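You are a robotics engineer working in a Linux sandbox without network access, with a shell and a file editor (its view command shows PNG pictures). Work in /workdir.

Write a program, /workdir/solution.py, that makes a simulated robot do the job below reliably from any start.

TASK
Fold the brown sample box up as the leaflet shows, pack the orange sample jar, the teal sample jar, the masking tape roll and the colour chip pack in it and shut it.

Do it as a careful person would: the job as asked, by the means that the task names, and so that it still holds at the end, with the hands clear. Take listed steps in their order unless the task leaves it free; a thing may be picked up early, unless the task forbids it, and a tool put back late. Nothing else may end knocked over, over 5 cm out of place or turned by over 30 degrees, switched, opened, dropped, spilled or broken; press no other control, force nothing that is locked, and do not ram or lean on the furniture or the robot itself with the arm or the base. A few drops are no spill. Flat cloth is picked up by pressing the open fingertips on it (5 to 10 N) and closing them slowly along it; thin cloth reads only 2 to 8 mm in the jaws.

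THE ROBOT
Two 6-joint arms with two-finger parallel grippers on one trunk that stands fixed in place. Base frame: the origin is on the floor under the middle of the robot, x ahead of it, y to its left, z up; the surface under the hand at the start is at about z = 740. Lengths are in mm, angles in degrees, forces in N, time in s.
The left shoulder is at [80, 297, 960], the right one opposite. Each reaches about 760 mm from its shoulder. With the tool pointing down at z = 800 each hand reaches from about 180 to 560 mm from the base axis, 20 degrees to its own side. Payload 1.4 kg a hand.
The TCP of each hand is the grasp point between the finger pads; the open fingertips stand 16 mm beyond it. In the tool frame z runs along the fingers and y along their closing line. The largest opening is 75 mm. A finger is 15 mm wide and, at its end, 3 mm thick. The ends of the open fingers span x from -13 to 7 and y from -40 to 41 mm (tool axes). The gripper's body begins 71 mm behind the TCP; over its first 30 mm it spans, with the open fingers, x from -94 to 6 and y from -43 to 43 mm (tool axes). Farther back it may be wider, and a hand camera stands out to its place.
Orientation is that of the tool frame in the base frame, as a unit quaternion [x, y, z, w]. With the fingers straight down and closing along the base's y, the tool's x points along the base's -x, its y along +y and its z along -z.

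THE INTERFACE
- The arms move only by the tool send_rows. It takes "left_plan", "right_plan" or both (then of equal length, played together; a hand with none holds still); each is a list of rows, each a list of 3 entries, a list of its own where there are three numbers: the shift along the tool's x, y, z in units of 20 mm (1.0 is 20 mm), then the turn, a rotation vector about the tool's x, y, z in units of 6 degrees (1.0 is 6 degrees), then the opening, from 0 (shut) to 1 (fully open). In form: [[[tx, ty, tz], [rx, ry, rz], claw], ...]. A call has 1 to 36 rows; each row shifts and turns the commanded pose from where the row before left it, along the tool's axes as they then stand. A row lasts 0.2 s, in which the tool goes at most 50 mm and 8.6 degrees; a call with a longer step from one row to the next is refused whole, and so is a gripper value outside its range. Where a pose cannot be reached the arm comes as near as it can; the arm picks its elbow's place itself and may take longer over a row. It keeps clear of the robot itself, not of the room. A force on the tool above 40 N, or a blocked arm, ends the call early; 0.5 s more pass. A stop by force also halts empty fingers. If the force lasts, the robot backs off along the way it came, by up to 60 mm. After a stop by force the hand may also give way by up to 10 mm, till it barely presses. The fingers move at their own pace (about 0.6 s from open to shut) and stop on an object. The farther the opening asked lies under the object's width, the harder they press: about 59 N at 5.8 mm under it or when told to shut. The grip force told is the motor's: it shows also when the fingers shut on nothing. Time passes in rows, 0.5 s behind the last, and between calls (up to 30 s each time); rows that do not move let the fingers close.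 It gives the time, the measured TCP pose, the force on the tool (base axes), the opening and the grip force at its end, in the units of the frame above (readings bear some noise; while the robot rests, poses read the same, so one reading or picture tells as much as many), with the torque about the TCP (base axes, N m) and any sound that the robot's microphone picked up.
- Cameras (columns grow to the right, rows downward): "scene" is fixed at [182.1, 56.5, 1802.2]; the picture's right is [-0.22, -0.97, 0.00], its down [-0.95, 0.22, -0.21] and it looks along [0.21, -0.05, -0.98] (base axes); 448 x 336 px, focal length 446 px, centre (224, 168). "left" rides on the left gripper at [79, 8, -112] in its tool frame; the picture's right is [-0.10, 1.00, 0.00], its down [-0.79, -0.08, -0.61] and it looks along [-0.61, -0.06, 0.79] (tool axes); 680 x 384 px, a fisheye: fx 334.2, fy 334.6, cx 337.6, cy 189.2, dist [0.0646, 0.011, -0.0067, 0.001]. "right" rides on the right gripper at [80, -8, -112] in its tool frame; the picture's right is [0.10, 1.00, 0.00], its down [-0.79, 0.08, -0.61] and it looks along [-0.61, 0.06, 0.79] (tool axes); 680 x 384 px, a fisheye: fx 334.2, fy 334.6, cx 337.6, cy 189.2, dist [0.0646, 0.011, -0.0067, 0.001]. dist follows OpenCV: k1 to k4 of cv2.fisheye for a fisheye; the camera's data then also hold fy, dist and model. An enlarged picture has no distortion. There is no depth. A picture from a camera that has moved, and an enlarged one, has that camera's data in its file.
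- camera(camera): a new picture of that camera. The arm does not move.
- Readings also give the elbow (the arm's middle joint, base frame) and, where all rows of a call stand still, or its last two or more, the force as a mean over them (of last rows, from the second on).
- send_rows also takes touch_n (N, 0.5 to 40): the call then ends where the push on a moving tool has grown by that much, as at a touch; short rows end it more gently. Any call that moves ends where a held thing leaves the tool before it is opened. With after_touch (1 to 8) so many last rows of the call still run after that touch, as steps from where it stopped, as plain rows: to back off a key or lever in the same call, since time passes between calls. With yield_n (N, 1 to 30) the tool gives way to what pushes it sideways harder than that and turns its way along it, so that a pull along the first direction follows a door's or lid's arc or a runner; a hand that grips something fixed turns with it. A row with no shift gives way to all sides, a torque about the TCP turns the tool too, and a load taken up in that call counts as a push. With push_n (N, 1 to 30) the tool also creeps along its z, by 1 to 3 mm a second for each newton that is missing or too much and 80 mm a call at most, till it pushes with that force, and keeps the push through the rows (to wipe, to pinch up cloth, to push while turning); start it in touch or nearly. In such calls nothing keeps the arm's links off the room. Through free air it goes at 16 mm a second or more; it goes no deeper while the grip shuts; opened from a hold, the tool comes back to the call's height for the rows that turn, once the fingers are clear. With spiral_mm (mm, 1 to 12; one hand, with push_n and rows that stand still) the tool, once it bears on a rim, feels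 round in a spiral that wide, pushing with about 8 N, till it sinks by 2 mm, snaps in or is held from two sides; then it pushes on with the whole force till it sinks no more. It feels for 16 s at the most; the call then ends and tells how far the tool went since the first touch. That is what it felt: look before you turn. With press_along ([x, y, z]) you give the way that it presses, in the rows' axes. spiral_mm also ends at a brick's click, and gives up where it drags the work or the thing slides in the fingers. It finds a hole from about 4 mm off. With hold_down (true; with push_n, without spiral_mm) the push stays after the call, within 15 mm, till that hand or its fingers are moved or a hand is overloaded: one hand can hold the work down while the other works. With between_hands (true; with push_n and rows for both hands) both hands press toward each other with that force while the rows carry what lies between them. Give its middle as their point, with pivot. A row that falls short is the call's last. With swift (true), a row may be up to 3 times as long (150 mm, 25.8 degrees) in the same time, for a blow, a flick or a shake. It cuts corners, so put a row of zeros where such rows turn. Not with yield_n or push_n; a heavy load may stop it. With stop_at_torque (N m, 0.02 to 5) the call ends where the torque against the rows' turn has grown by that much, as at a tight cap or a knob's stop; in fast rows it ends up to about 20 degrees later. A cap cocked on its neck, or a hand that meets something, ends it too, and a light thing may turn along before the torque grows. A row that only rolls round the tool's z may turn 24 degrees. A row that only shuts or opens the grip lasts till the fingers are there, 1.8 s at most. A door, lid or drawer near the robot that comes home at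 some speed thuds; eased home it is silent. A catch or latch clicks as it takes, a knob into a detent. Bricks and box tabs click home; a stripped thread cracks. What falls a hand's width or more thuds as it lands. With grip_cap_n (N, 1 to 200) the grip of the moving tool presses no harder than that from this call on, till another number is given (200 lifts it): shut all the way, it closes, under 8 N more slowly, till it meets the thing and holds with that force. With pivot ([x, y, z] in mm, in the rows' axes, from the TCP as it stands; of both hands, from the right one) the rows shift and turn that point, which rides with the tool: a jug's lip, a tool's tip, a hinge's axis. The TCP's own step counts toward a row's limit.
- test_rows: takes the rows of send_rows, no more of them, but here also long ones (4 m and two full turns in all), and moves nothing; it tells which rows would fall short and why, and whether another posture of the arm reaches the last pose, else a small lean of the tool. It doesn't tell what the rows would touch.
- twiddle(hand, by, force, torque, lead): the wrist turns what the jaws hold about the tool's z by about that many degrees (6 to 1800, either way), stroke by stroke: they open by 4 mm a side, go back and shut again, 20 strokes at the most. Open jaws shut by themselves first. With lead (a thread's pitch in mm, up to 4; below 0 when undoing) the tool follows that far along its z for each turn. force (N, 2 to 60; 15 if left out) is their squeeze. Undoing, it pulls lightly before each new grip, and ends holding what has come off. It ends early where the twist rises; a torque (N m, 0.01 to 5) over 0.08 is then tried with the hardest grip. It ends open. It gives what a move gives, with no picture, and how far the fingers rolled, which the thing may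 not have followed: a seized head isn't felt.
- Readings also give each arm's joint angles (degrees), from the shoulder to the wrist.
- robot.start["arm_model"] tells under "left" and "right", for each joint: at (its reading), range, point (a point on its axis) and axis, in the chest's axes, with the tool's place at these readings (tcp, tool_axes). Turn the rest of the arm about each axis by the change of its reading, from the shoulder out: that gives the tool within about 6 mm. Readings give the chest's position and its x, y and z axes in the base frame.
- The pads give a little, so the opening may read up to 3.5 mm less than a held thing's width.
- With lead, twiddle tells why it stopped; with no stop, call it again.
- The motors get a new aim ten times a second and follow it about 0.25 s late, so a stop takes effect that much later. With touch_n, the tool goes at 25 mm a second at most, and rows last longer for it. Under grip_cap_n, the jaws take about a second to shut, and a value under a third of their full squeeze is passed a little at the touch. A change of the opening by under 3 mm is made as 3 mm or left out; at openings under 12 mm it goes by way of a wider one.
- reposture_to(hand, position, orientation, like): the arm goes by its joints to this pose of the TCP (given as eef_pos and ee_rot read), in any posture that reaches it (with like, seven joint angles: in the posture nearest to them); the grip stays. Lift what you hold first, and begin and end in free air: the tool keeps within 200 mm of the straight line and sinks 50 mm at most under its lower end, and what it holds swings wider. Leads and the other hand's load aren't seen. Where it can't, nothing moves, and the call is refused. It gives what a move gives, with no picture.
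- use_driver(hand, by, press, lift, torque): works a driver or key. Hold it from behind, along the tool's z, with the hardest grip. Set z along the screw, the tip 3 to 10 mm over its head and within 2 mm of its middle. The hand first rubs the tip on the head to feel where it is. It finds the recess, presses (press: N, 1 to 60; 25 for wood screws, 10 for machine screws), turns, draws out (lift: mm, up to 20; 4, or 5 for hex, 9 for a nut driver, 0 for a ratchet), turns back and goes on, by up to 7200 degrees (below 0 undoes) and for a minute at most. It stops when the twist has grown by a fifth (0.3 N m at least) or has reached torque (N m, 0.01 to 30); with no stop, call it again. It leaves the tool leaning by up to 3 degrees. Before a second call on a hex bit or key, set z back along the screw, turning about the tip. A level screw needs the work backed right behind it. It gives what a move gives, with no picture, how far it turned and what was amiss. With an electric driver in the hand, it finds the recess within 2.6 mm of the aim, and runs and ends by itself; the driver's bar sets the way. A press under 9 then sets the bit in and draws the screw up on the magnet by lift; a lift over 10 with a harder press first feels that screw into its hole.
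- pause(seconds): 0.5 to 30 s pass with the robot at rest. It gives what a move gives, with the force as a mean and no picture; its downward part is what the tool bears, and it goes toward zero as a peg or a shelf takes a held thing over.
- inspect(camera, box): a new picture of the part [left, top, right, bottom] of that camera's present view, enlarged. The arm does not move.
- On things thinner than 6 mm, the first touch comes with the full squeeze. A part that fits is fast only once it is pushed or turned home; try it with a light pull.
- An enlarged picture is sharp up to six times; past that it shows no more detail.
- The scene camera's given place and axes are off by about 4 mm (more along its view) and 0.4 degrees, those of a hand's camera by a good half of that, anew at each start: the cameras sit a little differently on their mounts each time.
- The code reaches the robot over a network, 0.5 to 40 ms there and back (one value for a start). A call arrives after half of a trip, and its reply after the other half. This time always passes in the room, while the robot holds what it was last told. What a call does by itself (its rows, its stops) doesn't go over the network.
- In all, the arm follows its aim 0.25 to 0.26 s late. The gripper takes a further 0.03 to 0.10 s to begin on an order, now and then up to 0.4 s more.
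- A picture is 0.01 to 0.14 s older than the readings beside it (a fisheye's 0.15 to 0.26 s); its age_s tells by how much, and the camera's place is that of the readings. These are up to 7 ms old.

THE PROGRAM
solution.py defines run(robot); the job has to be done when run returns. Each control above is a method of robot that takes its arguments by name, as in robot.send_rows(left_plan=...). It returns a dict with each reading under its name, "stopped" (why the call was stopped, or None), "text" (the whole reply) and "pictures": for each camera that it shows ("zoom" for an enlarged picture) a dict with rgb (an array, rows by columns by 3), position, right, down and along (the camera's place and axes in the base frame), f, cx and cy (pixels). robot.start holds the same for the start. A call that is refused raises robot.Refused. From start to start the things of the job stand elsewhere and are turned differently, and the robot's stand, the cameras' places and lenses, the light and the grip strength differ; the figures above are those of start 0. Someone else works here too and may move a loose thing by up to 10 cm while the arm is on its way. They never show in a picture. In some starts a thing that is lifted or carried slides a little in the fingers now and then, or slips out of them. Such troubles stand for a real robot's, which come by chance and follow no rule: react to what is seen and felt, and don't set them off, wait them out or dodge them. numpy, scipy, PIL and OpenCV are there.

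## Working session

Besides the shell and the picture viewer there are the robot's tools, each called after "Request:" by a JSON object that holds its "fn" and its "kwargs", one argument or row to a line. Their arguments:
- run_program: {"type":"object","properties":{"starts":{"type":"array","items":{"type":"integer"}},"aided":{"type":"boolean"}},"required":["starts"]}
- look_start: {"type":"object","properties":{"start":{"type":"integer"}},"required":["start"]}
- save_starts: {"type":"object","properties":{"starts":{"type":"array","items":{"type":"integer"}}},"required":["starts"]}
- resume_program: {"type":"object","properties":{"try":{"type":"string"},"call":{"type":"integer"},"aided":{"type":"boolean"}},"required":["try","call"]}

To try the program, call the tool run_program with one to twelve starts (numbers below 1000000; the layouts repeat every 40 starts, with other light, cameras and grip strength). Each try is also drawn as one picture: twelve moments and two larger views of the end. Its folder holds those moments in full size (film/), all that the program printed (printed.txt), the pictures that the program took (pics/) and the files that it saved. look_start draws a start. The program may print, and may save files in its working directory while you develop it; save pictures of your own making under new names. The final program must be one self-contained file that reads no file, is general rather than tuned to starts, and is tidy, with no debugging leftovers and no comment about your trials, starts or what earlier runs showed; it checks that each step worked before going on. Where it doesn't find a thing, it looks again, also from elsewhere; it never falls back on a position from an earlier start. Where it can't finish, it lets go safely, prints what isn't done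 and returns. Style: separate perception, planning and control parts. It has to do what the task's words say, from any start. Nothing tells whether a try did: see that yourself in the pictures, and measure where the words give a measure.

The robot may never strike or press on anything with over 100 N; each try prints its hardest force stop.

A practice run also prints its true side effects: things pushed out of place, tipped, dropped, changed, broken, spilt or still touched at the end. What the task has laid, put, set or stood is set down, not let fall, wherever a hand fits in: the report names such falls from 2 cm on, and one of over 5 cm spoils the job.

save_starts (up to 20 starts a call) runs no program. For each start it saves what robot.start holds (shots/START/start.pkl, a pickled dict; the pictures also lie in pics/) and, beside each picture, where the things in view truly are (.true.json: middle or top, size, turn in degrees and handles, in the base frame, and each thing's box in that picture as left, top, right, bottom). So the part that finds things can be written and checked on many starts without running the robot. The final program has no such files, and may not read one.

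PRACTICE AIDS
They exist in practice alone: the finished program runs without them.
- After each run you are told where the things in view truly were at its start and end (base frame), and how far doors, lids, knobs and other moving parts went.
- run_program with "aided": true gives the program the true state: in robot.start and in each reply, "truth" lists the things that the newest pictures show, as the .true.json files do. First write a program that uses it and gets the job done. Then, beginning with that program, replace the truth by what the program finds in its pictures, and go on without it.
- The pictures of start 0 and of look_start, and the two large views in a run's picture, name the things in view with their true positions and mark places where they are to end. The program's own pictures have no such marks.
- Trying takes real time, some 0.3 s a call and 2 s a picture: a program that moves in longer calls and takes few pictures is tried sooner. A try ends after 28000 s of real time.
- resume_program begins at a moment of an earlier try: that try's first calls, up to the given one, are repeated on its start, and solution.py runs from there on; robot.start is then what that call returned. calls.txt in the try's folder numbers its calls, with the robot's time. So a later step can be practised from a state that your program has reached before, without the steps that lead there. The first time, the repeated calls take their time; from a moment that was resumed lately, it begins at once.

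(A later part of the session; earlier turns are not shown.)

View /workdir/runs/109_start338/film.png

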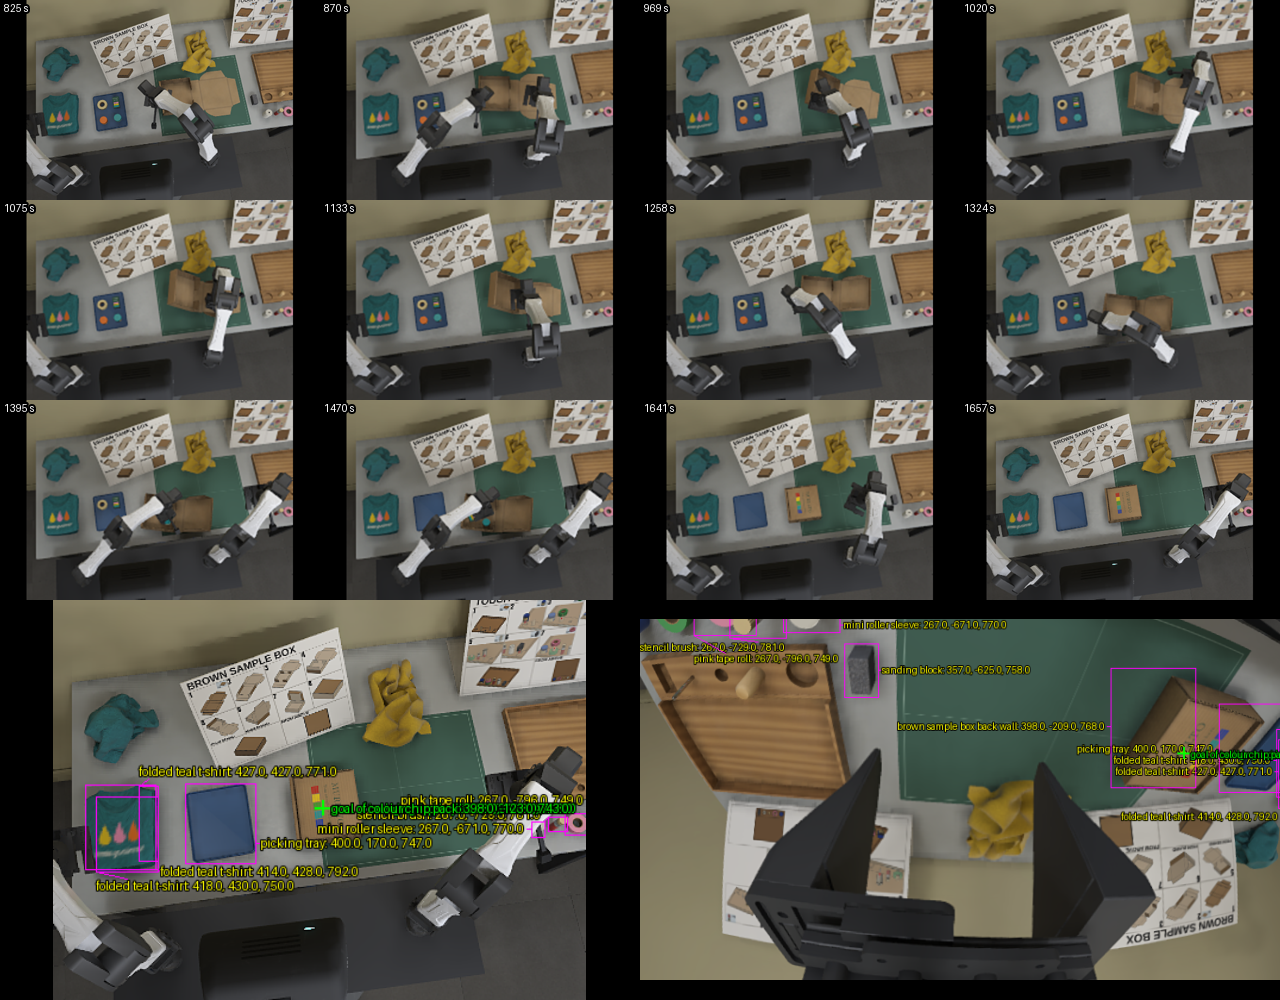

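Request:
{"fn": "run_program", "kwargs": {
  "starts": [420,424,405,412,401,409,414,416,427,431,435,439],
  "aided": true
}}

```text
start 420: the program ran to its end; ended at 1602 s after 814 calls; force stops 1, the hardest at 46 N; side effects: none; picture: runs/110_start420/film.png
truly, at the start (base frame, mm): brown sample box middle [290.0, -302.0, 741.0], turned -159.0 degrees; orange sample jar middle [326.0, 49.0, 759.0], turned -74.0 degrees; brown sample box inside top [290.0, -303.0, 743.0], turned -159.0 degrees; teal sample jar middle [346.0, -24.0, 759.0], turned -74.0 degrees; masking tape roll middle [413.0, 71.0, 753.0], turned -164.0 degrees; colour chip pack middle [433.0, -2.0, 753.0], turned -74.0 degrees; folded teal t-shirt middle [364.0, 278.0, 792.0], turned -90.0 degrees; brown sample box front wall middle [250.0, -196.0, 741.0], turned to -0.0 degrees (shut 90.0, open 0.0); folded teal t-shirt middle [377.0, 277.0, 771.0], turned -89.0 degrees; brown sample box left side middle [400.0, -260.0, 741.0], turned to 0.0 degrees (shut 90.0, open 0.0); brown sample box wall top middle [239.0, -168.0, 741.0], turned to 0.0 degrees (shut 90.0, open 0.0); brown sample box left front ear middle [360.0, -155.0, 741.0], turned to -0.0 degrees (shut 90.0, open 0.0); folded teal t-shirt middle [368.0, 280.0, 750.0], turned -91.0 degrees; brown sample box inner wall middle [229.0, -140.0, 741.0], turned to 0.0 degrees (shut 90.0, open 0.0); brown sample box right side middle [179.0, -344.0, 741.0], turned to 0.0 degrees (shut 90.0, open 0.0); brown sample box back wall middle [330.0, -408.0, 741.0], turned to -0.0 degrees (shut 90.0, open 0.0)
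truly, at the end (base frame, mm): brown sample box middle [413.0, -240.0, 741.0], turned 175.0 degrees; orange sample jar middle [417.0, -285.0, 758.0], turned -81.0 degrees; brown sample box inside top [413.0, -241.0, 743.0], turned 175.0 degrees; teal sample jar middle [360.0, -281.0, 758.0], turned -100.0 degrees; masking tape roll middle [448.0, -221.0, 752.0], turned 171.0 degrees; colour chip pack middle [379.0, -210.0, 752.0], turned -155.0 degrees; folded teal t-shirt middle [364.0, 278.0, 792.0], turned -90.0 degrees; folded teal t-shirt middle [377.0, 277.0, 771.0], turned -89.0 degrees; folded teal t-shirt middle [368.0, 280.0, 750.0], turned -91.0 degrees; brown sample box right back ear middle [343.0, -317.0, 768.0], turned to 89.5 degrees (shut 90.0, open 0.0); brown sample box back wall middle [405.0, -327.0, 768.0], turned to 87.7 degrees (shut 90.0, open 0.0); sanding block middle [307.0, -775.0, 758.0], turned -90.0 degrees; brown sample box right lid wing middle [327.0, -236.0, 770.0], turned to 91.4 degrees (shut 90.0, open 0.0); brown sample box right side middle [322.0, -231.0, 768.0], turned to 89.7 degrees (shut 90.0, open 0.0); brown sample box lid middle [412.0, -247.0, 791.0], turned to 94.6 degrees (shut 90.0, open 0.0); mini roller sleeve middle [217.0, -821.0, 770.0], turned 180.0 degrees
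truly, parts that move: brown sample box front wall turns from 90 (shut) to 0 (open) degrees: -0 at the start, -0.4 to 90.8 on the way, 89.5 at the end; brown sample box left side turns from 90 (shut) to 0 (open) degrees: 0 at the start, 0 to 148.4 on the way, 89.7 at the end; brown sample box wall top turns from 90 (shut) to 0 (open) degrees: 0 at the start, -0.4 to 90.1 on the way, 86.9 at the end; brown sample box left front ear turns from 90 (shut) to 0 (open) degrees: -0 at the start, -28.3 to 146 on the way, 89.6 at the end; brown sample box inner wall turns from 90 (shut) to 0 (open) degrees: 0 at the start, 0 to 123.9 on the way, 92.3 at the end; brown sample box right side turns from 90 (shut) to 0 (open) degrees: 0 at the start, 0 to 146.2 on the way, 89.7 at the end; brown sample box back wall turns from 90 (shut) to 0 (open) degrees: -0 at the start, -0.9 to 90.5 on the way, 87.7 at the end; brown sample box right front ear turns from 90 (shut) to 0 (open) degrees: -0 at the start, -27.5 to 145.4 on the way, 89.6 at the end

start 424: the program ran to its end; ended at 2084 s after 1026 calls; force stops 0; side effects: none; picture: runs/110_start424/film.png
truly, at the start (base frame, mm): brown sample box middle [518.0, -185.0, 741.0], turned 177.0 degrees; orange sample jar middle [426.0, 165.0, 759.0], turned -84.0 degrees; brown sample box inside top [518.0, -187.0, 743.0], turned 177.0 degrees; teal sample jar middle [434.0, 89.0, 759.0], turned -84.0 degrees; masking tape roll middle [516.0, 173.0, 753.0], turned -174.0 degrees; colour chip pack middle [524.0, 97.0, 753.0], turned -84.0 degrees; brown sample box right front ear middle [406.0, -66.0, 741.0], turned to -0.0 degrees (shut 90.0, open 0.0); picking tray middle [478.0, 132.0, 747.0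], turned -84.0 degrees; brown sample box right side middle [400.0, -178.0, 741.0], turned to 0.0 degrees (shut 90.0, open 0.0); brown sample box right back ear middle [394.0, -291.0, 741.0], turned to 0.0 degrees (shut 90.0, open 0.0); brown sample box inner wall middle [527.0, -13.0, 741.0], turned to -0.0 degrees (shut 90.0, open 0.0); brown sample box front wall middle [524.0, -72.0, 741.0], turned to -0.0 degrees (shut 90.0, open 0.0); brown sample box wall top middle [526.0, -42.0, 741.0], turned to -0.0 degrees (shut 90.0, open 0.0); folded teal t-shirt middle [514.0, 378.0, 792.0], turned -90.0 degrees; folded teal t-shirt middle [527.0, 377.0, 771.0], turned -89.0 degrees; folded teal t-shirt middle [518.0, 380.0, 750.0], turned -91.0 degrees
truly, at the end (base frame, mm): brown sample box middle [422.0, -165.0, 741.0], turned 172.0 degrees; orange sample jar middle [428.0, -209.0, 758.0], turned -128.0 degrees; brown sample box inside top [421.0, -166.0, 743.0], turned 172.0 degrees; teal sample jar middle [363.0, -203.0, 758.0], turned 148.0 degrees; masking tape roll middle [468.0, -144.0, 752.0], turned 119.0 degrees; colour chip pack middle [389.0, -134.0, 752.0], turned 162.0 degrees; folded teal t-shirt middle [514.0, 378.0, 792.0], turned -90.0 degrees; folded teal t-shirt middle [527.0, 377.0, 771.0], turned -89.0 degrees; folded teal t-shirt middle [518.0, 380.0, 750.0], turned -91.0 degrees; mini roller sleeve middle [367.0, -721.0, 770.0], turned -180.0 degrees; stencil brush middle [367.0, -779.0, 781.0], turned -180.0 degrees; sanding block middle [457.0, -675.0, 758.0], turned -90.0 degrees; brown sample box right back ear middle [348.0, -238.0, 768.0], turned to 89.5 degrees (shut 90.0, open 0.0); brown sample box back wall middle [409.0, -251.0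, 768.0], turned to 87.8 degrees (shut 90.0, open 0.0); pink tape roll middle [367.0, -846.0, 749.0], turned -180.0 degrees
truly, parts that move: brown sample box right front ear turns from 90 (shut) to 0 (open) degrees: -0 at the start, -28.1 to 146.4 on the way, 89.6 at the end; brown sample box right side turns from 90 (shut) to 0 (open) degrees: 0 at the start, 0 to 148.3 on the way, 89.7 at the end; brown sample box right back ear turns from 90 (shut) to 0 (open) degrees: 0 at the start, -28.5 to 145.8 on the way, 89.5 at the end; brown sample box inner wall turns from 90 (shut) to 0 (open) degrees: -0 at the start, -0 to 127 on the way, 92.2 at the end; brown sample box front wall turns from 90 (shut) to 0 (open) degrees: -0 at the start, -0.1 to 90.5 on the way, 89.5 at the end; brown sample box wall top turns from 90 (shut) to 0 (open) degrees: -0 at the start, -0.4 to 90.3 on the way, 87.1 at the end; brown sample box back wall turns from 90 (shut) to 0 (open) degrees: -0 at the start, -0.9 to 90.5 on the way, 87.8 at the end; brown sample box right lid wing turns from 90 (shut) to 0 (open) degrees: 0 at the start, 0 to 151.6 on the way, 89.9 at the end

start 405: the program ran to its end; ended at 1803 s after 874 calls; force stops 1, the hardest at 40 N; side effects: none; picture: runs/110_start405/film.png
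truly, at the start (base frame, mm): brown sample box middle [521.0, -169.0, 741.0], turned 167.0 degrees; orange sample jar middle [526.0, 232.0, 759.0], turned -85.0 degrees; brown sample box inside top [521.0, -171.0, 743.0], turned 167.0 degrees; teal sample jar middle [533.0, 156.0, 759.0], turned -85.0 degrees; masking tape roll middle [616.0, 238.0, 753.0], turned -175.0 degrees; colour chip pack middle [623.0, 162.0, 753.0], turned -85.0 degrees; brown sample box right side middle [406.0, -142.0, 741.0], turned to 0.0 degrees (shut 90.0, open 0.0); brown sample box right front ear middle [432.0, -32.0, 741.0], turned to -0.0 degrees (shut 90.0, open 0.0); brown sample box right back ear middle [380.0, -251.0, 741.0], turned to 0.0 degrees (shut 90.0, open 0.0); folded teal t-shirt middle [564.0, 428.0, 792.0], turned -90.0 degrees; brown sample box right lid wing middle [365.0, -363.0, 741.0], turned to 0.0 degrees (shut 90.0, open 0.0); brown sample box front wall middle [547.0, -59.0, 741.0], turned to -0.0 degrees (shut 90.0, open 0.0); brown sample box back wall middle [495.0, -279.0, 741.0], turned to -0.0 degrees (shut 90.0, open 0.0); folded teal t-shirt middle [577.0, 427.0, 771.0], turned -89.0 degrees; brown sample box wall top middle [554.0, -30.0, 741.0], turned to -0.0 degrees (shut 90.0, open 0.0); folded teal t-shirt middle [568.0, 430.0, 750.0], turned -91.0 degrees
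truly, at the end (base frame, mm): brown sample box middle [438.0, -33.0, 741.0], turned -171.0 degrees; orange sample jar middle [459.0, -76.0, 758.0], turned -136.0 degrees; brown sample box inside top [438.0, -35.0, 743.0], turned -171.0 degrees; teal sample jar middle [399.0, -83.0, 758.0], turned -77.0 degrees; masking tape roll middle [477.0, 1.0, 752.0], turned -125.0 degrees; colour chip pack middle [398.0, -20.0, 752.0], turned -177.0 degrees; mini roller sleeve middle [417.0, -671.0, 770.0], turned -180.0 degrees; stencil brush middle [417.0, -729.0, 781.0], turned -180.0 degrees; folded teal t-shirt middle [564.0, 428.0, 792.0], turned -90.0 degrees; sanding block middle [507.0, -625.0, 758.0], turned -90.0 degrees; folded teal t-shirt middle [577.0, 427.0, 771.0], turned -89.0 degrees; folded teal t-shirt middle [568.0, 430.0, 750.0], turned -91.0 degrees; pink tape roll middle [417.0, -796.0, 749.0], turned -180.0 degrees
truly, parts that move: brown sample box right side turns from 90 (shut) to 0 (open) degrees: 0 at the start, 0 to 153.5 on the way, 89.7 at the end; brown sample box right front ear turns from 90 (shut) to 0 (open) degrees: -0 at the start, -47.3 to 142 on the way, 89.6 at the end; brown sample box right back ear turns from 90 (shut) to 0 (open) degrees: 0 at the start, -47.7 to 146.9 on the way, 89.5 at the end; brown sample box right lid wing turns from 90 (shut) to 0 (open) degrees: 0 at the start, 0 to 149.9 on the way, 89 at the end; brown sample box front wall turns from 90 (shut) to 0 (open) degrees: -0 at the start, -0.4 to 90.5 on the way, 89.5 at the end; brown sample box back wall turns from 90 (shut) to 0 (open) degrees: -0 at the start, -1 to 90.5 on the way, 87.7 at the end; brown sample box wall top turns from 90 (shut) to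 0 (open) degrees: -0 at the start, -0.3 to 89.4 on the way, 85.9 at the end; brown sample box lid turns from 90 (shut) to 0 (open) degrees: 0 at the start, -0.9 to 94.6 on the way, 94.6 at the end

start 412: the program ran to its end; ended at 1744 s after 859 calls; force stops 0; side effects: none; picture: runs/110_start412/film.png
truly, at the start (base frame, mm): brown sample box middle [488.0, -213.0, 741.0], turned -175.0 degrees; orange sample jar middle [493.0, 196.0, 759.0], turned -91.0 degrees; brown sample box inside top [488.0, -214.0, 743.0], turned -175.0 degrees; teal sample jar middle [491.0, 120.0, 759.0], turned -91.0 degrees; masking tape roll middle [582.0, 193.0, 753.0], turned 179.0 degrees; colour chip pack middle [581.0, 117.0, 753.0], turned -91.0 degrees; brown sample box right front ear middle [360.0, -112.0, 741.0], turned to -0.0 degrees (shut 90.0, open 0.0); brown sample box right side middle [370.0, -224.0, 741.0], turned to 0.0 degrees (shut 90.0, open 0.0); brown sample box front wall middle [477.0, -100.0, 741.0], turned to -0.0 degrees (shut 90.0, open 0.0); brown sample box right back ear middle [381.0, -336.0, 741.0], turned to 0.0 degrees (shut 90.0, open 0.0); brown sample box wall top middle [475.0, -70.0, 741.0], turned to -0.0 degrees (shut 90.0, open 0.0); brown sample box inner wall middle [472.0, -41.0, 741.0], turned to -0.0 degrees (shut 90.0, open 0.0); brown sample box back wall middle [498.0, -325.0, 741.0], turned to -0.0 degrees (shut 90.0, open 0.0); folded teal t-shirt middle [564.0, 378.0, 792.0], turned -90.0 degrees; folded teal t-shirt middle [577.0, 377.0, 771.0], turned -89.0 degrees; folded teal t-shirt middle [568.0, 380.0, 750.0], turned -91.0 degrees
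truly, at the end (base frame, mm): brown sample box middle [469.0, -127.0, 741.0], turned 175.0 degrees; orange sample jar middle [477.0, -170.0, 758.0], turned -137.0 degrees; teal sample jar middle [418.0, -168.0, 758.0], turned -158.0 degrees; masking tape roll middle [509.0, -102.0, 752.0], turned 154.0 degrees; colour chip pack middle [431.0, -101.0, 752.0], turned 165.0 degrees; mini roller sleeve middle [417.0, -721.0, 770.0], turned 180.0 degrees; folded teal t-shirt middle [564.0, 378.0, 792.0], turned -90.0 degrees; folded teal t-shirt middle [577.0, 377.0, 771.0], turned -89.0 degrees; stencil brush middle [417.0, -779.0, 781.0], turned 180.0 degrees; folded teal t-shirt middle [568.0, 380.0, 750.0], turned -91.0 degrees; sanding block middle [507.0, -675.0, 758.0], turned -90.0 degrees; brown sample box right back ear middle [399.0, -204.0, 768.0], turned to 89.5 degrees (shut 90.0, open 0.0); brown sample box back wall middle [461.0, -214.0, 768.0], turned to 87.7 degrees (shut 90.0, open 0.0)
truly, parts that move: brown sample box right front ear turns from 90 (shut) to 0 (open) degrees: -0 at the start, -23.7 to 146.9 on the way, 89.6 at the end; brown sample box right side turns from 90 (shut) to 0 (open) degrees: 0 at the start, 0 to 146.4 on the way, 89.7 at the end; brown sample box front wall turns from 90 (shut) to 0 (open) degrees: -0 at the start, -0.2 to 90.6 on the way, 89.6 at the end; brown sample box right back ear turns from 90 (shut) to 0 (open) degrees: 0 at the start, -24 to 147.2 on the way, 89.5 at the end; brown sample box wall top turns from 90 (shut) to 0 (open) degrees: -0 at the start, -0.4 to 84.2 on the way, 80.6 at the end; brown sample box inner wall turns from 90 (shut) to 0 (open) degrees: -0 at the start, -0 to 125.7 on the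 way, 98.6 at the end; brown sample box back wall turns from 90 (shut) to 0 (open) degrees: -0 at the start, -0.6 to 90.5 on the way, 87.7 at the end; brown sample box right lid wing turns from 90 (shut) to 0 (open) degrees: 0 at the start, 0 to 154.4 on the way, 90.5 at the end

start 401: the program ran to its end; ended at 1989 s after 980 calls; force stops 1, the hardest at 40 N; side effects: none; picture: runs/110_start401/film.png
truly, at the start (base frame, mm): brown sample box middle [389.0, -294.0, 741.0], turned -161.0 degrees; orange sample jar middle [331.0, 59.0, 759.0], turned -73.0 degrees; brown sample box inside top [390.0, -296.0, 743.0], turned -161.0 degrees; teal sample jar middle [353.0, -14.0, 759.0], turned -73.0 degrees; masking tape roll middle [417.0, 83.0, 753.0], turned -163.0 degrees; colour chip pack middle [440.0, 11.0, 753.0], turned -73.0 degrees; brown sample box right front ear middle [241.0, -226.0, 741.0], turned to -0.0 degrees (shut 90.0, open 0.0); brown sample box right side middle [277.0, -332.0, 741.0], turned to -0.0 degrees (shut 90.0, open 0.0); folded teal t-shirt middle [414.0, 278.0, 792.0], turned -90.0 degrees; brown sample box front wall middle [353.0, -187.0, 741.0], turned to -0.0 degrees (shut 90.0, open 0.0); brown sample box wall top middle [343.0, -159.0, 741.0], turned to 0.0 degrees (shut 90.0, open 0.0); folded teal t-shirt middle [427.0, 277.0, 771.0], turned -89.0 degrees; brown sample box inner wall middle [334.0, -131.0, 741.0], turned to 0.0 degrees (shut 90.0, open 0.0); folded teal t-shirt middle [418.0, 280.0, 750.0], turned -91.0 degrees; brown sample box right back ear middle [314.0, -439.0, 741.0], turned to 0.0 degrees (shut 90.0, open 0.0); brown sample box back wall middle [426.0, -402.0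, 741.0], turned to -0.0 degrees (shut 90.0, open 0.0)
truly, at the end (base frame, mm): brown sample box middle [447.0, -218.0, 741.0], turned 169.0 degrees; orange sample jar middle [448.0, -263.0, 758.0], turned -64.0 degrees; brown sample box inside top [446.0, -220.0, 743.0], turned 169.0 degrees; teal sample jar middle [391.0, -252.0, 758.0], turned -44.0 degrees; masking tape roll middle [486.0, -202.0, 752.0], turned -135.0 degrees; colour chip pack middle [413.0, -183.0, 752.0], turned -161.0 degrees; folded teal t-shirt middle [414.0, 278.0, 792.0], turned -90.0 degrees; folded teal t-shirt middle [427.0, 277.0, 771.0], turned -89.0 degrees; folded teal t-shirt middle [418.0, 280.0, 750.0], turned -91.0 degrees; brown sample box right back ear middle [370.0, -288.0, 768.0], turned to 89.7 degrees (shut 90.0, open 0.0); brown sample box back wall middle [430.0, -304.0, 768.0], turned to 87.8 degrees (shut 90.0, open 0.0); sanding block middle [357.0, -775.0, 758.0], turned -90.0 degrees; mini roller sleeve middle [267.0, -821.0, 770.0], turned 180.0 degrees; brown sample box right lid wing middle [361.0, -206.0, 770.0], turned to 91.5 degrees (shut 90.0, open 0.0); brown sample box lid middle [445.0, -225.0, 791.0], turned to 94.5 degrees (shut 90.0, open 0.0); brown sample box right side middle [357.0, -201.0, 768.0], turned to 89.7 degrees (shut 90.0, open 0.0)
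truly, parts that move: brown sample box right front ear turns from 90 (shut) to 0 (open) degrees: -0 at the start, -48.9 to 145.1 on the way, 89.6 at the end; brown sample box right side turns from 90 (shut) to 0 (open) degrees: -0 at the start, -0 to 152 on the way, 89.7 at the end; brown sample box front wall turns from 90 (shut) to 0 (open) degrees: -0 at the start, -0.2 to 90.5 on the way, 89.5 at the end; brown sample box wall top turns from 90 (shut) to 0 (open) degrees: 0 at the start, -0.3 to 83.4 on the way, 81.3 at the end; brown sample box inner wall turns from 90 (shut) to 0 (open) degrees: 0 at the start, 0 to 119.8 on the way, 97.9 at the end; brown sample box right back ear turns from 90 (shut) to 0 (open) degrees: 0 at the start, -48.9 to 146.4 on the way, 89.7 at the end; brown sample box back wall turns from 90 (shut) to 0 (open) degrees: -0 at the start, -1.2 to 90.5 on the way, 87.8 at the end; brown sample box left front ear turns from 90 (shut) to 0 (open) degrees: -0 at the start, -28.5 to 145.5 on the way, 89.6 at the end

start 409: the program ran to its end; ended at 1931 s after 938 calls; force stops 1, the hardest at 40 N; side effects: none; picture: runs/110_start409/film.png
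truly, at the start (base frame, mm): brown sample box middle [432.0, -161.0, 741.0], turned -160.0 degrees; orange sample jar middle [460.0, 223.0, 759.0], turned -81.0 degrees; brown sample box inside top [433.0, -163.0, 743.0], turned -160.0 degrees; teal sample jar middle [472.0, 148.0, 759.0], turned -81.0 degrees; masking tape roll middle [549.0, 235.0, 753.0], turned -171.0 degrees; colour chip pack middle [561.0, 160.0, 753.0], turned -81.0 degrees; brown sample box right front ear middle [283.0, -96.0, 741.0], turned to -0.0 degrees (shut 90.0, open 0.0); brown sample box right side middle [321.0, -202.0, 741.0], turned to 0.0 degrees (shut 90.0, open 0.0); brown sample box front wall middle [393.0, -55.0, 741.0], turned to -0.0 degrees (shut 90.0, open 0.0); brown sample box wall top middle [383.0, -27.0, 741.0], turned to -0.0 degrees (shut 90.0, open 0.0); brown sample box inner wall middle [373.0, 1.0, 741.0], turned to -0.0 degrees (shut 90.0, open 0.0); picking tray middle [513.0, 193.0, 747.0], turned -81.0 degrees; brown sample box right back ear middle [360.0, -307.0, 741.0], turned to 0.0 degrees (shut 90.0, open 0.0); brown sample box left front ear middle [505.0, -15.0, 741.0], turned to -0.0 degrees (shut 90.0, open 0.0); brown sample box back wall middle [471.0, -268.0, 741.0], turned to -0.0 degrees (shut 90.0, open 0.0); brown sample box left side middle [543.0, -121.0, 741.0], turned to 0.0 degrees (shut 90.0, open 0.0)
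truly, at the end (base frame, mm): brown sample box middle [435.0, -99.0, 741.0], turned 172.0 degrees; orange sample jar middle [435.0, -142.0, 758.0], turned -129.0 degrees; teal sample jar middle [379.0, -135.0, 758.0], turned -110.0 degrees; masking tape roll middle [476.0, -75.0, 752.0], turned -135.0 degrees; colour chip pack middle [401.0, -68.0, 752.0], turned -57.0 degrees; mini roller sleeve middle [367.0, -671.0, 770.0], turned -180.0 degrees; folded teal t-shirt middle [514.0, 428.0, 792.0], turned -90.0 degrees; stencil brush middle [367.0, -729.0, 781.0], turned -180.0 degrees; sanding block middle [457.0, -625.0, 758.0], turned -90.0 degrees; folded teal t-shirt middle [527.0, 427.0, 771.0], turned -89.0 degrees; folded teal t-shirt middle [518.0, 430.0, 750.0], turned -91.0 degrees; pink tape roll middle [367.0, -796.0, 749.0], turned -180.0 degrees; brown sample box right back ear middle [361.0, -172.0, 768.0], turned to 89.6 degrees (shut 90.0, open 0.0); picking tray middle [513.0, 193.0, 747.0], turned -81.0 degrees; brown sample box back wall middle [422.0, -186.0, 768.0], turned to 87.8 degrees (shut 90.0, open 0.0)
truly, parts that move: brown sample box right front ear turns from 90 (shut) to 0 (open) degrees: -0 at the start, -11.9 to 146.9 on the way, 89.6 at the end; brown sample box right side turns from 90 (shut) to 0 (open) degrees: 0 at the start, 0 to 140.4 on the way, 89.7 at the end; brown sample box front wall turns from 90 (shut) to 0 (open) degrees: -0 at the start, -0.6 to 91 on the way, 89.5 at the end; brown sample box wall top turns from 90 (shut) to 0 (open) degrees: -0 at the start, -1.5 to 89.9 on the way, 86.5 at the end; brown sample box inner wall turns from 90 (shut) to 0 (open) degrees: -0 at the start, -0 to 127.5 on the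 way, 92.7 at the end; brown sample box right back ear turns from 90 (shut) to 0 (open) degrees: 0 at the start, -11.8 to 147.2 on the way, 89.6 at the end; brown sample box left front ear turns from 90 (shut) to 0 (open) degrees: -0 at the start, -26.7 to 144.3 on the way, 89.6 at the end; brown sample box back wall turns from 90 (shut) to 0 (open) degrees: -0 at the start, -0.4 to 90.5 on the way, 87.8 at the end

start 414: the program ran to its end; ended at 1972 s after 957 calls; force stops 2, the hardest at 40 N; side effects: none; picture: runs/110_start414/film.png
truly, at the start (base frame, mm): brown sample box middle [449.0, -163.0, 741.0], turned -159.0 degrees; orange sample jar middle [467.0, 205.0, 759.0], turned -99.0 degrees; brown sample box inside top [450.0, -165.0, 743.0], turned -159.0 degrees; teal sample jar middle [455.0, 130.0, 759.0], turned -99.0 degrees; masking tape roll middle [556.0, 189.0, 753.0], turned 171.0 degrees; colour chip pack middle [544.0, 114.0, 753.0], turned -99.0 degrees; brown sample box right front ear middle [299.0, -101.0, 741.0], turned to -0.0 degrees (shut 90.0, open 0.0); brown sample box wall top middle [398.0, -29.0, 741.0], turned to 0.0 degrees (shut 90.0, open 0.0); brown sample box inner wall middle [387.0, -2.0, 741.0], turned to 0.0 degrees (shut 90.0, open 0.0); brown sample box front wall middle [408.0, -57.0, 741.0], turned to -0.0 degrees (shut 90.0, open 0.0); brown sample box right side middle [339.0, -206.0, 741.0], turned to -0.0 degrees (shut 90.0, open 0.0); folded teal t-shirt middle [464.0, 428.0, 792.0], turned -90.0 degrees; folded teal t-shirt middle [477.0, 427.0, 771.0], turned -89.0 degrees; folded teal t-shirt middle [468.0, 430.0, 750.0], turned -91.0 degrees; brown sample box right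 back ear middle [380.0, -311.0, 741.0], turned to 0.0 degrees (shut 90.0, open 0.0); brown sample box left front ear middle [519.0, -15.0, 741.0], turned to -0.0 degrees (shut 90.0, open 0.0)
truly, at the end (base frame, mm): brown sample box middle [394.0, -113.0, 741.0], turned 179.0 degrees; orange sample jar middle [404.0, -157.0, 758.0], turned -20.0 degrees; brown sample box inside top [394.0, -114.0, 743.0], turned 179.0 degrees; teal sample jar middle [348.0, -155.0, 758.0], turned -60.0 degrees; masking tape roll middle [437.0, -83.0, 752.0], turned -152.0 degrees; colour chip pack middle [357.0, -86.0, 752.0], turned -72.0 degrees; folded teal t-shirt middle [464.0, 428.0, 792.0], turned -90.0 degrees; mini roller sleeve middle [317.0, -671.0, 770.0], turned 180.0 degrees; folded teal t-shirt middle [477.0, 427.0, 771.0], turned -89.0 degrees; folded teal t-shirt middle [468.0, 430.0, 750.0], turned -91.0 degrees; sanding block middle [407.0, -625.0, 758.0], turned -90.0 degrees; stencil brush middle [317.0, -729.0, 781.0], turned 180.0 degrees; pink tape roll middle [317.0, -796.0, 749.0], turned 180.0 degrees; brown sample box right back ear middle [331.0, -195.0, 768.0], turned to 89.5 degrees (shut 90.0, open 0.0); brown sample box back wall middle [393.0, -200.0, 768.0], turned to 87.9 degrees (shut 90.0, open 0.0)
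truly, parts that move: brown sample box right front ear turns from 90 (shut) to 0 (open) degrees: -0 at the start, -33.7 to 146.3 on the way, 89.6 at the end; brown sample box wall top turns from 90 (shut) to 0 (open) degrees: 0 at the start, -1.5 to 90.9 on the way, 87 at the end; brown sample box inner wall turns from 90 (shut) to 0 (open) degrees: 0 at the start, 0 to 134.4 on the way, 92.2 at the end; brown sample box front wall turns from 90 (shut) to 0 (open) degrees: -0 at the start, -1 to 90.6 on the way, 89.5 at the end; brown sample box right side turns from 90 (shut) to 0 (open) degrees: -0 at the start, -0 to 149.8 on the way, 89.6 at the end; brown sample box right back ear turns from 90 (shut) to 0 (open) degrees: 0 at the start, -34.2 to 146.6 on the way, 89.5 at the end; brown sample box left front ear turns from 90 (shut) to 0 (open) degrees: -0 at the start, -27.6 to 146.2 on the way, 89.6 at the end; brown sample box back wall turns from 90 (shut) to 0 (open) degrees: -0 at the start, -0.7 to 90.5 on the way, 87.9 at the end

start 416: the program ran to its end; ended at 1738 s after 843 calls; force stops 1, the hardest at 40 N; side effects: none; picture: runs/110_start416/film.png
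truly, at the start (base frame, mm): brown sample box middle [423.0, -177.0, 741.0], turned -167.0 degrees; orange sample jar middle [389.0, 228.0, 759.0], turned -100.0 degrees; brown sample box inside top [423.0, -178.0, 743.0], turned -167.0 degrees; teal sample jar middle [376.0, 153.0, 759.0], turned -100.0 degrees; masking tape roll middle [477.0, 210.0, 753.0], turned 170.0 degrees; colour chip pack middle [464.0, 135.0, 753.0], turned -100.0 degrees; brown sample box right front ear middle [282.0, -94.0, 741.0], turned to -0.0 degrees (shut 90.0, open 0.0); brown sample box right side middle [308.0, -204.0, 741.0], turned to 0.0 degrees (shut 90.0, open 0.0); picking tray middle [430.0, 182.0, 747.0], turned -100.0 degrees; brown sample box front wall middle [397.0, -66.0, 741.0], turned to -0.0 degrees (shut 90.0, open 0.0); folded teal t-shirt middle [414.0, 428.0, 792.0], turned -90.0 degrees; brown sample box wall top middle [390.0, -37.0, 741.0], turned to 0.0 degrees (shut 90.0, open 0.0); brown sample box inner wall middle [384.0, -9.0, 741.0], turned to 0.0 degrees (shut 90.0, open 0.0); folded teal t-shirt middle [427.0, 427.0, 771.0], turned -89.0 degrees; folded teal t-shirt middle [418.0, 430.0, 750.0], turned -91.0 degrees; brown sample box right back ear middle [333.0, -313.0, 741.0], turned to 0.0 degrees (shut 90.0, open 0.0)
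truly, at the end (base frame, mm): brown sample box middle [404.0, -102.0, 741.0], turned -177.0 degrees; orange sample jar middle [418.0, -148.0, 758.0], turned -56.0 degrees; teal sample jar middle [362.0, -150.0, 758.0], turned -57.0 degrees; masking tape roll middle [445.0, -75.0, 752.0], turned 153.0 degrees; colour chip pack middle [368.0, -77.0, 752.0], turned -146.0 degrees; folded teal t-shirt middle [414.0, 428.0, 792.0], turned -90.0 degrees; folded teal t-shirt middle [427.0, 427.0, 771.0], turned -89.0 degrees; folded teal t-shirt middle [418.0, 430.0, 750.0], turned -91.0 degrees; mini roller sleeve middle [267.0, -671.0, 770.0], turned 180.0 degrees; sanding block middle [357.0, -625.0, 758.0], turned -90.0 degrees; stencil brush middle [267.0, -729.0, 781.0], turned 180.0 degrees; pink tape roll middle [267.0, -796.0, 749.0], turned 180.0 degrees; picking tray middle [430.0, 182.0, 747.0], turned -100.0 degrees; brown sample box right back ear middle [346.0, -188.0, 768.0], turned to 89.6 degrees (shut 90.0, open 0.0); brown sample box back wall middle [408.0, -190.0, 768.0], turned to 87.8 degrees (shut 90.0, open 0.0); wooden caddy middle [478.0, -825.0, 775.0], turned -90.0 degrees
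truly, parts that move: brown sample box right front ear turns from 90 (shut) to 0 (open) degrees: -0 at the start, -27.8 to 144.4 on the way, 89.6 at the end; brown sample box right side turns from 90 (shut) to 0 (open) degrees: 0 at the start, 0 to 148.2 on the way, 89.7 at the end; brown sample box front wall turns from 90 (shut) to 0 (open) degrees: -0 at the start, -0.2 to 90.5 on the way, 89.5 at the end; brown sample box wall top turns from 90 (shut) to 0 (open) degrees: 0 at the start, -0.3 to 89.6 on the way, 86.6 at the end; brown sample box inner wall turns from 90 (shut) to 0 (open) degrees: 0 at the start, 0 to 117.3 on the way, 92.7 at the end; brown sample box right back ear turns from 90 (shut) to 0 (open) degrees: 0 at the start, -28 to 147.5 on the way, 89.6 at the end; brown sample box left front ear turns from 90 (shut) to 0 (open) degrees: -0 at the start, -28.8 to 144.7 on the way, 89.6 at the end; brown sample box back wall turns from 90 (shut) to 0 (open) degrees: 0 at the start, -0.9 to 90.5 on the way, 87.8 at the end

start 427: the program ran to its end; ended at 1729 s after 867 calls; force stops 3, the hardest at 60 N; side effects: none; picture: runs/110_start427/film.png
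truly, at the start (base frame, mm): brown sample box middle [437.0, -205.0, 741.0], turned -173.0 degrees; orange sample jar middle [360.0, 138.0, 759.0], turned -68.0 degrees; brown sample box inside top [437.0, -207.0, 743.0], turned -173.0 degrees; teal sample jar middle [388.0, 67.0, 759.0], turned -68.0 degrees; masking tape roll middle [444.0, 169.0, 753.0], turned -158.0 degrees; colour chip pack middle [472.0, 99.0, 753.0], turned -68.0 degrees; brown sample box right front ear middle [306.0, -108.0, 741.0], turned to -0.0 degrees (shut 90.0, open 0.0); brown sample box right side middle [320.0, -220.0, 741.0], turned to 0.0 degrees (shut 90.0, open 0.0); picking tray middle [418.0, 120.0, 747.0], turned -68.0 degrees; brown sample box front wall middle [423.0, -93.0, 741.0], turned to -0.0 degrees (shut 90.0, open 0.0); brown sample box wall top middle [419.0, -63.0, 741.0], turned to -0.0 degrees (shut 90.0, open 0.0); brown sample box inner wall middle [416.0, -34.0, 741.0], turned to -0.0 degrees (shut 90.0, open 0.0); brown sample box right back ear middle [334.0, -331.0, 741.0], turned to 0.0 degrees (shut 90.0, open 0.0); brown sample box back wall middle [451.0, -317.0, 741.0], turned to -0.0 degrees (shut 90.0, open 0.0); brown sample box left front ear middle [540.0, -79.0, 741.0], turned to -0.0 degrees (shut 90.0, open 0.0); folded teal t-shirt middle [464.0, 378.0, 792.0], turned -90.0 degrees
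truly, at the end (base frame, mm): brown sample box middle [456.0, -196.0, 741.0], turned 168.0 degrees; orange sample jar middle [445.0, -241.0, 758.0], turned -141.0 degrees; brown sample box inside top [456.0, -198.0, 743.0], turned 168.0 degrees; teal sample jar middle [401.0, -231.0, 758.0], turned 178.0 degrees; masking tape roll middle [491.0, -183.0, 752.0], turned 166.0 degrees; colour chip pack middle [428.0, -172.0, 752.0], turned 20.0 degrees; folded teal t-shirt middle [464.0, 378.0, 792.0], turned -90.0 degrees; folded teal t-shirt middle [477.0, 377.0, 771.0], turned -89.0 degrees; mini roller sleeve middle [317.0, -721.0, 770.0], turned 180.0 degrees; folded teal t-shirt middle [468.0, 380.0, 750.0], turned -91.0 degrees; sanding block middle [410.0, -687.0, 758.0], turned -84.0 degrees; stencil brush middle [317.0, -779.0, 781.0], turned 180.0 degrees; brown sample box right back ear middle [378.0, -265.0, 768.0], turned to 89.5 degrees (shut 90.0, open 0.0); brown sample box back wall middle [438.0, -282.0, 768.0], turned to 87.8 degrees (shut 90.0, open 0.0); pink tape roll middle [317.0, -846.0, 749.0], turned 180.0 degrees; brown sample box right lid wing middle [371.0, -183.0, 770.0], turned to 91.9 degrees (shut 90.0, open 0.0)
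truly, parts that move: brown sample box right front ear turns from 90 (shut) to 0 (open) degrees: -0 at the start, -40.3 to 145.1 on the way, 89.6 at the end; brown sample box right side turns from 90 (shut) to 0 (open) degrees: 0 at the start, 0 to 149.8 on the way, 89.7 at the end; brown sample box front wall turns from 90 (shut) to 0 (open) degrees: -0 at the start, -0.3 to 90.5 on the way, 89.5 at the end; brown sample box wall top turns from 90 (shut) to 0 (open) degrees: -0 at the start, -0.3 to 92.1 on the way, 89.2 at the end; brown sample box inner wall turns from 90 (shut) to 0 (open) degrees: -0 at the start, -0 to 111.5 on the way, 90 at the end; brown sample box right back ear turns from 90 (shut) to 0 (open) degrees: 0 at the start, -40.2 to 144.5 on the way, 89.5 at the end; brown sample box back wall turns from 90 (shut) to 0 (open) degrees: -0 at the start, -0.7 to 90.5 on the way, 87.8 at the end; brown sample box left front ear turns from 90 (shut) to 0 (open) degrees: -0 at the start, -27.6 to 146.2 on the way, 89.6 at the end

start 431: the program ran to its end; ended at 1758 s after 876 calls; force stops 2, the hardest at 45 N; side effects: none; picture: runs/110_start431/film.png
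truly, at the start (base frame, mm): brown sample box middle [369.0, -204.0, 741.0], turned -164.0 degrees; orange sample jar middle [367.0, 147.0, 759.0], turned -88.0 degrees; brown sample box inside top [369.0, -206.0, 743.0], turned -164.0 degrees; teal sample jar middle [370.0, 71.0, 759.0], turned -88.0 degrees; masking tape roll middle [457.0, 149.0, 753.0], turned -178.0 degrees; colour chip pack middle [460.0, 73.0, 753.0], turned -88.0 degrees; folded teal t-shirt middle [414.0, 378.0, 792.0], turned -90.0 degrees; brown sample box right side middle [255.0, -237.0, 741.0], turned to -0.0 degrees (shut 90.0, open 0.0); brown sample box right front ear middle [224.0, -129.0, 741.0], turned to -0.0 degrees (shut 90.0, open 0.0); brown sample box front wall middle [337.0, -95.0, 741.0], turned to -0.0 degrees (shut 90.0, open 0.0); folded teal t-shirt middle [427.0, 377.0, 771.0], turned -89.0 degrees; brown sample box wall top middle [329.0, -67.0, 741.0], turned to 0.0 degrees (shut 90.0, open 0.0); brown sample box inner wall middle [321.0, -38.0, 741.0], turned to 0.0 degrees (shut 90.0, open 0.0); folded teal t-shirt middle [418.0, 380.0, 750.0], turned -91.0 degrees; brown sample box right back ear middle [286.0, -345.0, 741.0], turned to 0.0 degrees (shut 90.0, open 0.0); brown sample box back wall middle [400.0, -313.0, 741.0], turned to -0.0 degrees (shut 90.0, open 0.0)
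truly, at the end (base frame, mm): brown sample box middle [454.0, -155.0, 741.0], turned 170.0 degrees; orange sample jar middle [447.0, -201.0, 758.0], turned -138.0 degrees; brown sample box inside top [453.0, -157.0, 743.0], turned 170.0 degrees; teal sample jar middle [407.0, -198.0, 758.0], turned -139.0 degrees; masking tape roll middle [501.0, -140.0, 752.0], turned 167.0 degrees; colour chip pack middle [429.0, -130.0, 752.0], turned 41.0 degrees; folded teal t-shirt middle [414.0, 378.0, 792.0], turned -90.0 degrees; folded teal t-shirt middle [427.0, 377.0, 771.0], turned -89.0 degrees; folded teal t-shirt middle [418.0, 380.0, 750.0], turned -91.0 degrees; mini roller sleeve middle [267.0, -721.0, 770.0], turned 180.0 degrees; sanding block middle [357.0, -675.0, 758.0], turned -90.0 degrees; stencil brush middle [267.0, -779.0, 781.0], turned 180.0 degrees; brown sample box right back ear middle [378.0, -227.0, 768.0], turned to 89.5 degrees (shut 90.0, open 0.0); brown sample box back wall middle [438.0, -241.0, 768.0], turned to 87.7 degrees (shut 90.0, open 0.0); pink tape roll middle [267.0, -846.0, 749.0], turned 180.0 degrees
truly, parts that move: brown sample box right side turns from 90 (shut) to 0 (open) degrees: -0 at the start, -0 to 146 on the way, 89.7 at the end; brown sample box right front ear turns from 90 (shut) to 0 (open) degrees: -0 at the start, -27.1 to 146.8 on the way, 89.6 at the end; brown sample box front wall turns from 90 (shut) to 0 (open) degrees: -0 at the start, -0.1 to 90.5 on the way, 89.5 at the end; brown sample box wall top turns from 90 (shut) to 0 (open) degrees: 0 at the start, -0.3 to 90.7 on the way, 87.7 at the end; brown sample box inner wall turns from 90 (shut) to 0 (open) degrees: 0 at the start, 0 to 114.7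 on the way, 91.5 at the end; brown sample box right back ear turns from 90 (shut) to 0 (open) degrees: 0 at the start, -27 to 146.3 on the way, 89.5 at the end; brown sample box back wall turns from 90 (shut) to 0 (open) degrees: -0 at the start, -0.7 to 90.5 on the way, 87.7 at the end; brown sample box left side turns from 90 (shut) to 0 (open) degrees: 0 at the start, 0 to 147.1 on the way, 89.7 at the end

start 435: the program ran to its end; ended at 1877 s after 939 calls; force stops 3, the hardest at 40 N; side effects: none; picture: runs/110_start435/film.png
truly, at the start (base frame, mm): brown sample box middle [460.0, -199.0, 741.0], turned 180.0 degrees; orange sample jar middle [371.0, 126.0, 759.0], turned -82.0 degrees; brown sample box inside top [460.0, -200.0, 743.0], turned 180.0 degrees; teal sample jar middle [381.0, 51.0, 759.0], turned -82.0 degrees; masking tape roll middle [460.0, 137.0, 753.0], turned -172.0 degrees; colour chip pack middle [470.0, 61.0, 753.0], turned -82.0 degrees; brown sample box right side middle [342.0, -198.0, 741.0], turned to 0.0 degrees (shut 90.0, open 0.0); brown sample box right front ear middle [343.0, -85.0, 741.0], turned to -0.0 degrees (shut 90.0, open 0.0); folded teal t-shirt middle [464.0, 378.0, 792.0], turned -90.0 degrees; brown sample box right back ear middle [341.0, -310.0, 741.0], turned to 0.0 degrees (shut 90.0, open 0.0); folded teal t-shirt middle [477.0, 377.0, 771.0], turned -89.0 degrees; folded teal t-shirt middle [468.0, 380.0, 750.0], turned -91.0 degrees; brown sample box front wall middle [461.0, -85.0, 741.0], turned to -0.0 degrees (shut 90.0, open 0.0); brown sample box wall top middle [461.0, -55.0, 741.0], turned to -0.0 degrees (shut 90.0, open 0.0); brown sample box back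 wall middle [459.0, -312.0, 741.0], turned to -0.0 degrees (shut 90.0, open 0.0); brown sample box inner wall middle [461.0, -26.0, 741.0], turned to -0.0 degrees (shut 90.0, open 0.0)
truly, at the end (base frame, mm): brown sample box middle [445.0, -181.0, 741.0], turned 171.0 degrees; orange sample jar middle [440.0, -228.0, 758.0], turned -90.0 degrees; brown sample box inside top [444.0, -182.0, 743.0], turned 171.0 degrees; teal sample jar middle [388.0, -214.0, 758.0], turned -128.0 degrees; masking tape roll middle [486.0, -161.0, 752.0], turned 42.0 degrees; colour chip pack middle [411.0, -152.0, 752.0], turned 163.0 degrees; folded teal t-shirt middle [464.0, 378.0, 792.0], turned -90.0 degrees; folded teal t-shirt middle [477.0, 377.0, 771.0], turned -89.0 degrees; mini roller sleeve middle [317.0, -721.0, 770.0], turned 180.0 degrees; folded teal t-shirt middle [468.0, 380.0, 750.0], turned -91.0 degrees; stencil brush middle [317.0, -779.0, 781.0], turned 180.0 degrees; sanding block middle [416.0, -710.0, 758.0], turned -89.0 degrees; brown sample box right back ear middle [370.0, -253.0, 768.0], turned to 89.7 degrees (shut 90.0, open 0.0); brown sample box back wall middle [431.0, -267.0, 768.0], turned to 87.8 degrees (shut 90.0, open 0.0); pink tape roll middle [317.0, -846.0, 749.0], turned 180.0 degrees; brown sample box left back ear middle [493.0, -273.0, 768.0], turned to 89.6 degrees (shut 90.0, open 0.0)
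truly, parts that move: brown sample box right side turns from 90 (shut) to 0 (open) degrees: 0 at the start, 0 to 146.8 on the way, 89.6 at the end; brown sample box right front ear turns from 90 (shut) to 0 (open) degrees: -0 at the start, -27.9 to 146.4 on the way, 89.6 at the end; brown sample box right back ear turns from 90 (shut) to 0 (open) degrees: 0 at the start, -27.9 to 151.1 on the way, 89.7 at the end; brown sample box front wall turns from 90 (shut) to 0 (open) degrees: -0 at the start, -0.3 to 90.7 on the way, 89.5 at the end; brown sample box wall top turns from 90 (shut) to 0 (open) degrees: -0 at the start, -0.4 to 89.9 on the way, 86.4 at the end; brown sample box back wall turns from 90 (shut) to 0 (open) degrees: -0 at the start, -0.7 to 90.5 on the way, 87.8 at the end; brown sample box inner wall turns from 90 (shut) to 0 (open) degrees: -0 at the start, -0 to 118.2 on the way, 92.8 at the end; brown sample box right lid wing turns from 90 (shut) to 0 (open) degrees: 0 at the start, 0 to 149.7 on the way, 88.7 at the end

start 439: the program ran to its end; ended at 1863 s after 889 calls; force stops 0; side effects: none; picture: runs/110_start439/film.png
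truly, at the start (base frame, mm): brown sample box middle [379.0, -160.0, 741.0], turned -177.0 degrees; orange sample jar middle [423.0, 235.0, 759.0], turned -104.0 degrees; brown sample box inside top [379.0, -161.0, 743.0], turned -177.0 degrees; teal sample jar middle [405.0, 162.0, 759.0], turned -104.0 degrees; masking tape roll middle [510.0, 211.0, 753.0], turned 166.0 degrees; colour chip pack middle [491.0, 138.0, 753.0], turned -104.0 degrees; brown sample box right front ear middle [255.0, -53.0, 741.0], turned to -0.0 degrees (shut 90.0, open 0.0); brown sample box right side middle [261.0, -165.0, 741.0], turned to -0.0 degrees (shut 90.0, open 0.0); brown sample box front wall middle [373.0, -46.0, 741.0], turned to -0.0 degrees (shut 90.0, open 0.0); brown sample box wall top middle [372.0, -17.0, 741.0], turned to -0.0 degrees (shut 90.0, open 0.0); brown sample box inner wall middle [371.0, 13.0, 741.0], turned to -0.0 degrees (shut 90.0, open 0.0); folded teal t-shirt middle [464.0, 428.0, 792.0], turned -90.0 degrees; brown sample box right back ear middle [266.0, -278.0, 741.0], turned to 0.0 degrees (shut 90.0, open 0.0); folded teal t-shirt middle [477.0, 427.0, 771.0], turned -89.0 degrees; brown sample box back wall middle [384.0, -273.0, 741.0], turned to -0.0 degrees (shut 90.0, open 0.0); brown sample box left front ear middle [491.0, -42.0, 741.0], turned to -0.0 degrees (shut 90.0, open 0.0)
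truly, at the end (base frame, mm): brown sample box middle [388.0, -97.0, 741.0], turned 178.0 degrees; orange sample jar middle [397.0, -138.0, 758.0], turned -106.0 degrees; brown sample box inside top [387.0, -98.0, 743.0], turned 178.0 degrees; teal sample jar middle [336.0, -138.0, 758.0], turned -67.0 degrees; masking tape roll middle [424.0, -69.0, 752.0], turned 143.0 degrees; colour chip pack middle [351.0, -73.0, 752.0], turned -151.0 degrees; mini roller sleeve middle [317.0, -671.0, 770.0], turned -180.0 degrees; folded teal t-shirt middle [464.0, 428.0, 792.0], turned -90.0 degrees; sanding block middle [407.0, -625.0, 758.0], turned -90.0 degrees; stencil brush middle [317.0, -729.0, 781.0], turned -180.0 degrees; folded teal t-shirt middle [477.0, 427.0, 771.0], turned -89.0 degrees; folded teal t-shirt middle [468.0, 430.0, 750.0], turned -91.0 degrees; pink tape roll middle [317.0, -796.0, 749.0], turned -180.0 degrees; brown sample box right back ear middle [322.0, -178.0, 768.0], turned to 89.5 degrees (shut 90.0, open 0.0); picking tray middle [461.0, 187.0, 747.0], turned -104.0 degrees; brown sample box back wall middle [384.0, -184.0, 768.0], turned to 88.0 degrees (shut 90.0, open 0.0)
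truly, parts that move: brown sample box right front ear turns from 90 (shut) to 0 (open) degrees: -0 at the start, -20.1 to 146.4 on the way, 89.6 at the end; brown sample box right side turns from 90 (shut) to 0 (open) degrees: -0 at the start, -0 to 143.4 on the way, 89.7 at the end; brown sample box front wall turns from 90 (shut) to 0 (open) degrees: -0 at the start, -0.2 to 91.2 on the way, 89.5 at the end; brown sample box wall top turns from 90 (shut) to 0 (open) degrees: -0 at the start, -0.4 to 90.1 on the way, 87.1 at the end; brown sample box inner wall turns from 90 (shut) to 0 (open) degrees: -0 at the start, -0 to 121.8 on the way, 92.1 at the end; brown sample box right back ear turns from 90 (shut) to 0 (open) degrees: 0 at the start, -20 to 147.4 on the way, 89.5 at the end; brown sample box back wall turns from 90 (shut) to 0 (open) degrees: -0 at the start, -1 to 90.5 on the way, 88 at the end; brown sample box left front ear turns from 90 (shut) to 0 (open) degrees: -0 at the start, -27.8 to 146.2 on the way, 89.6 at the end
```

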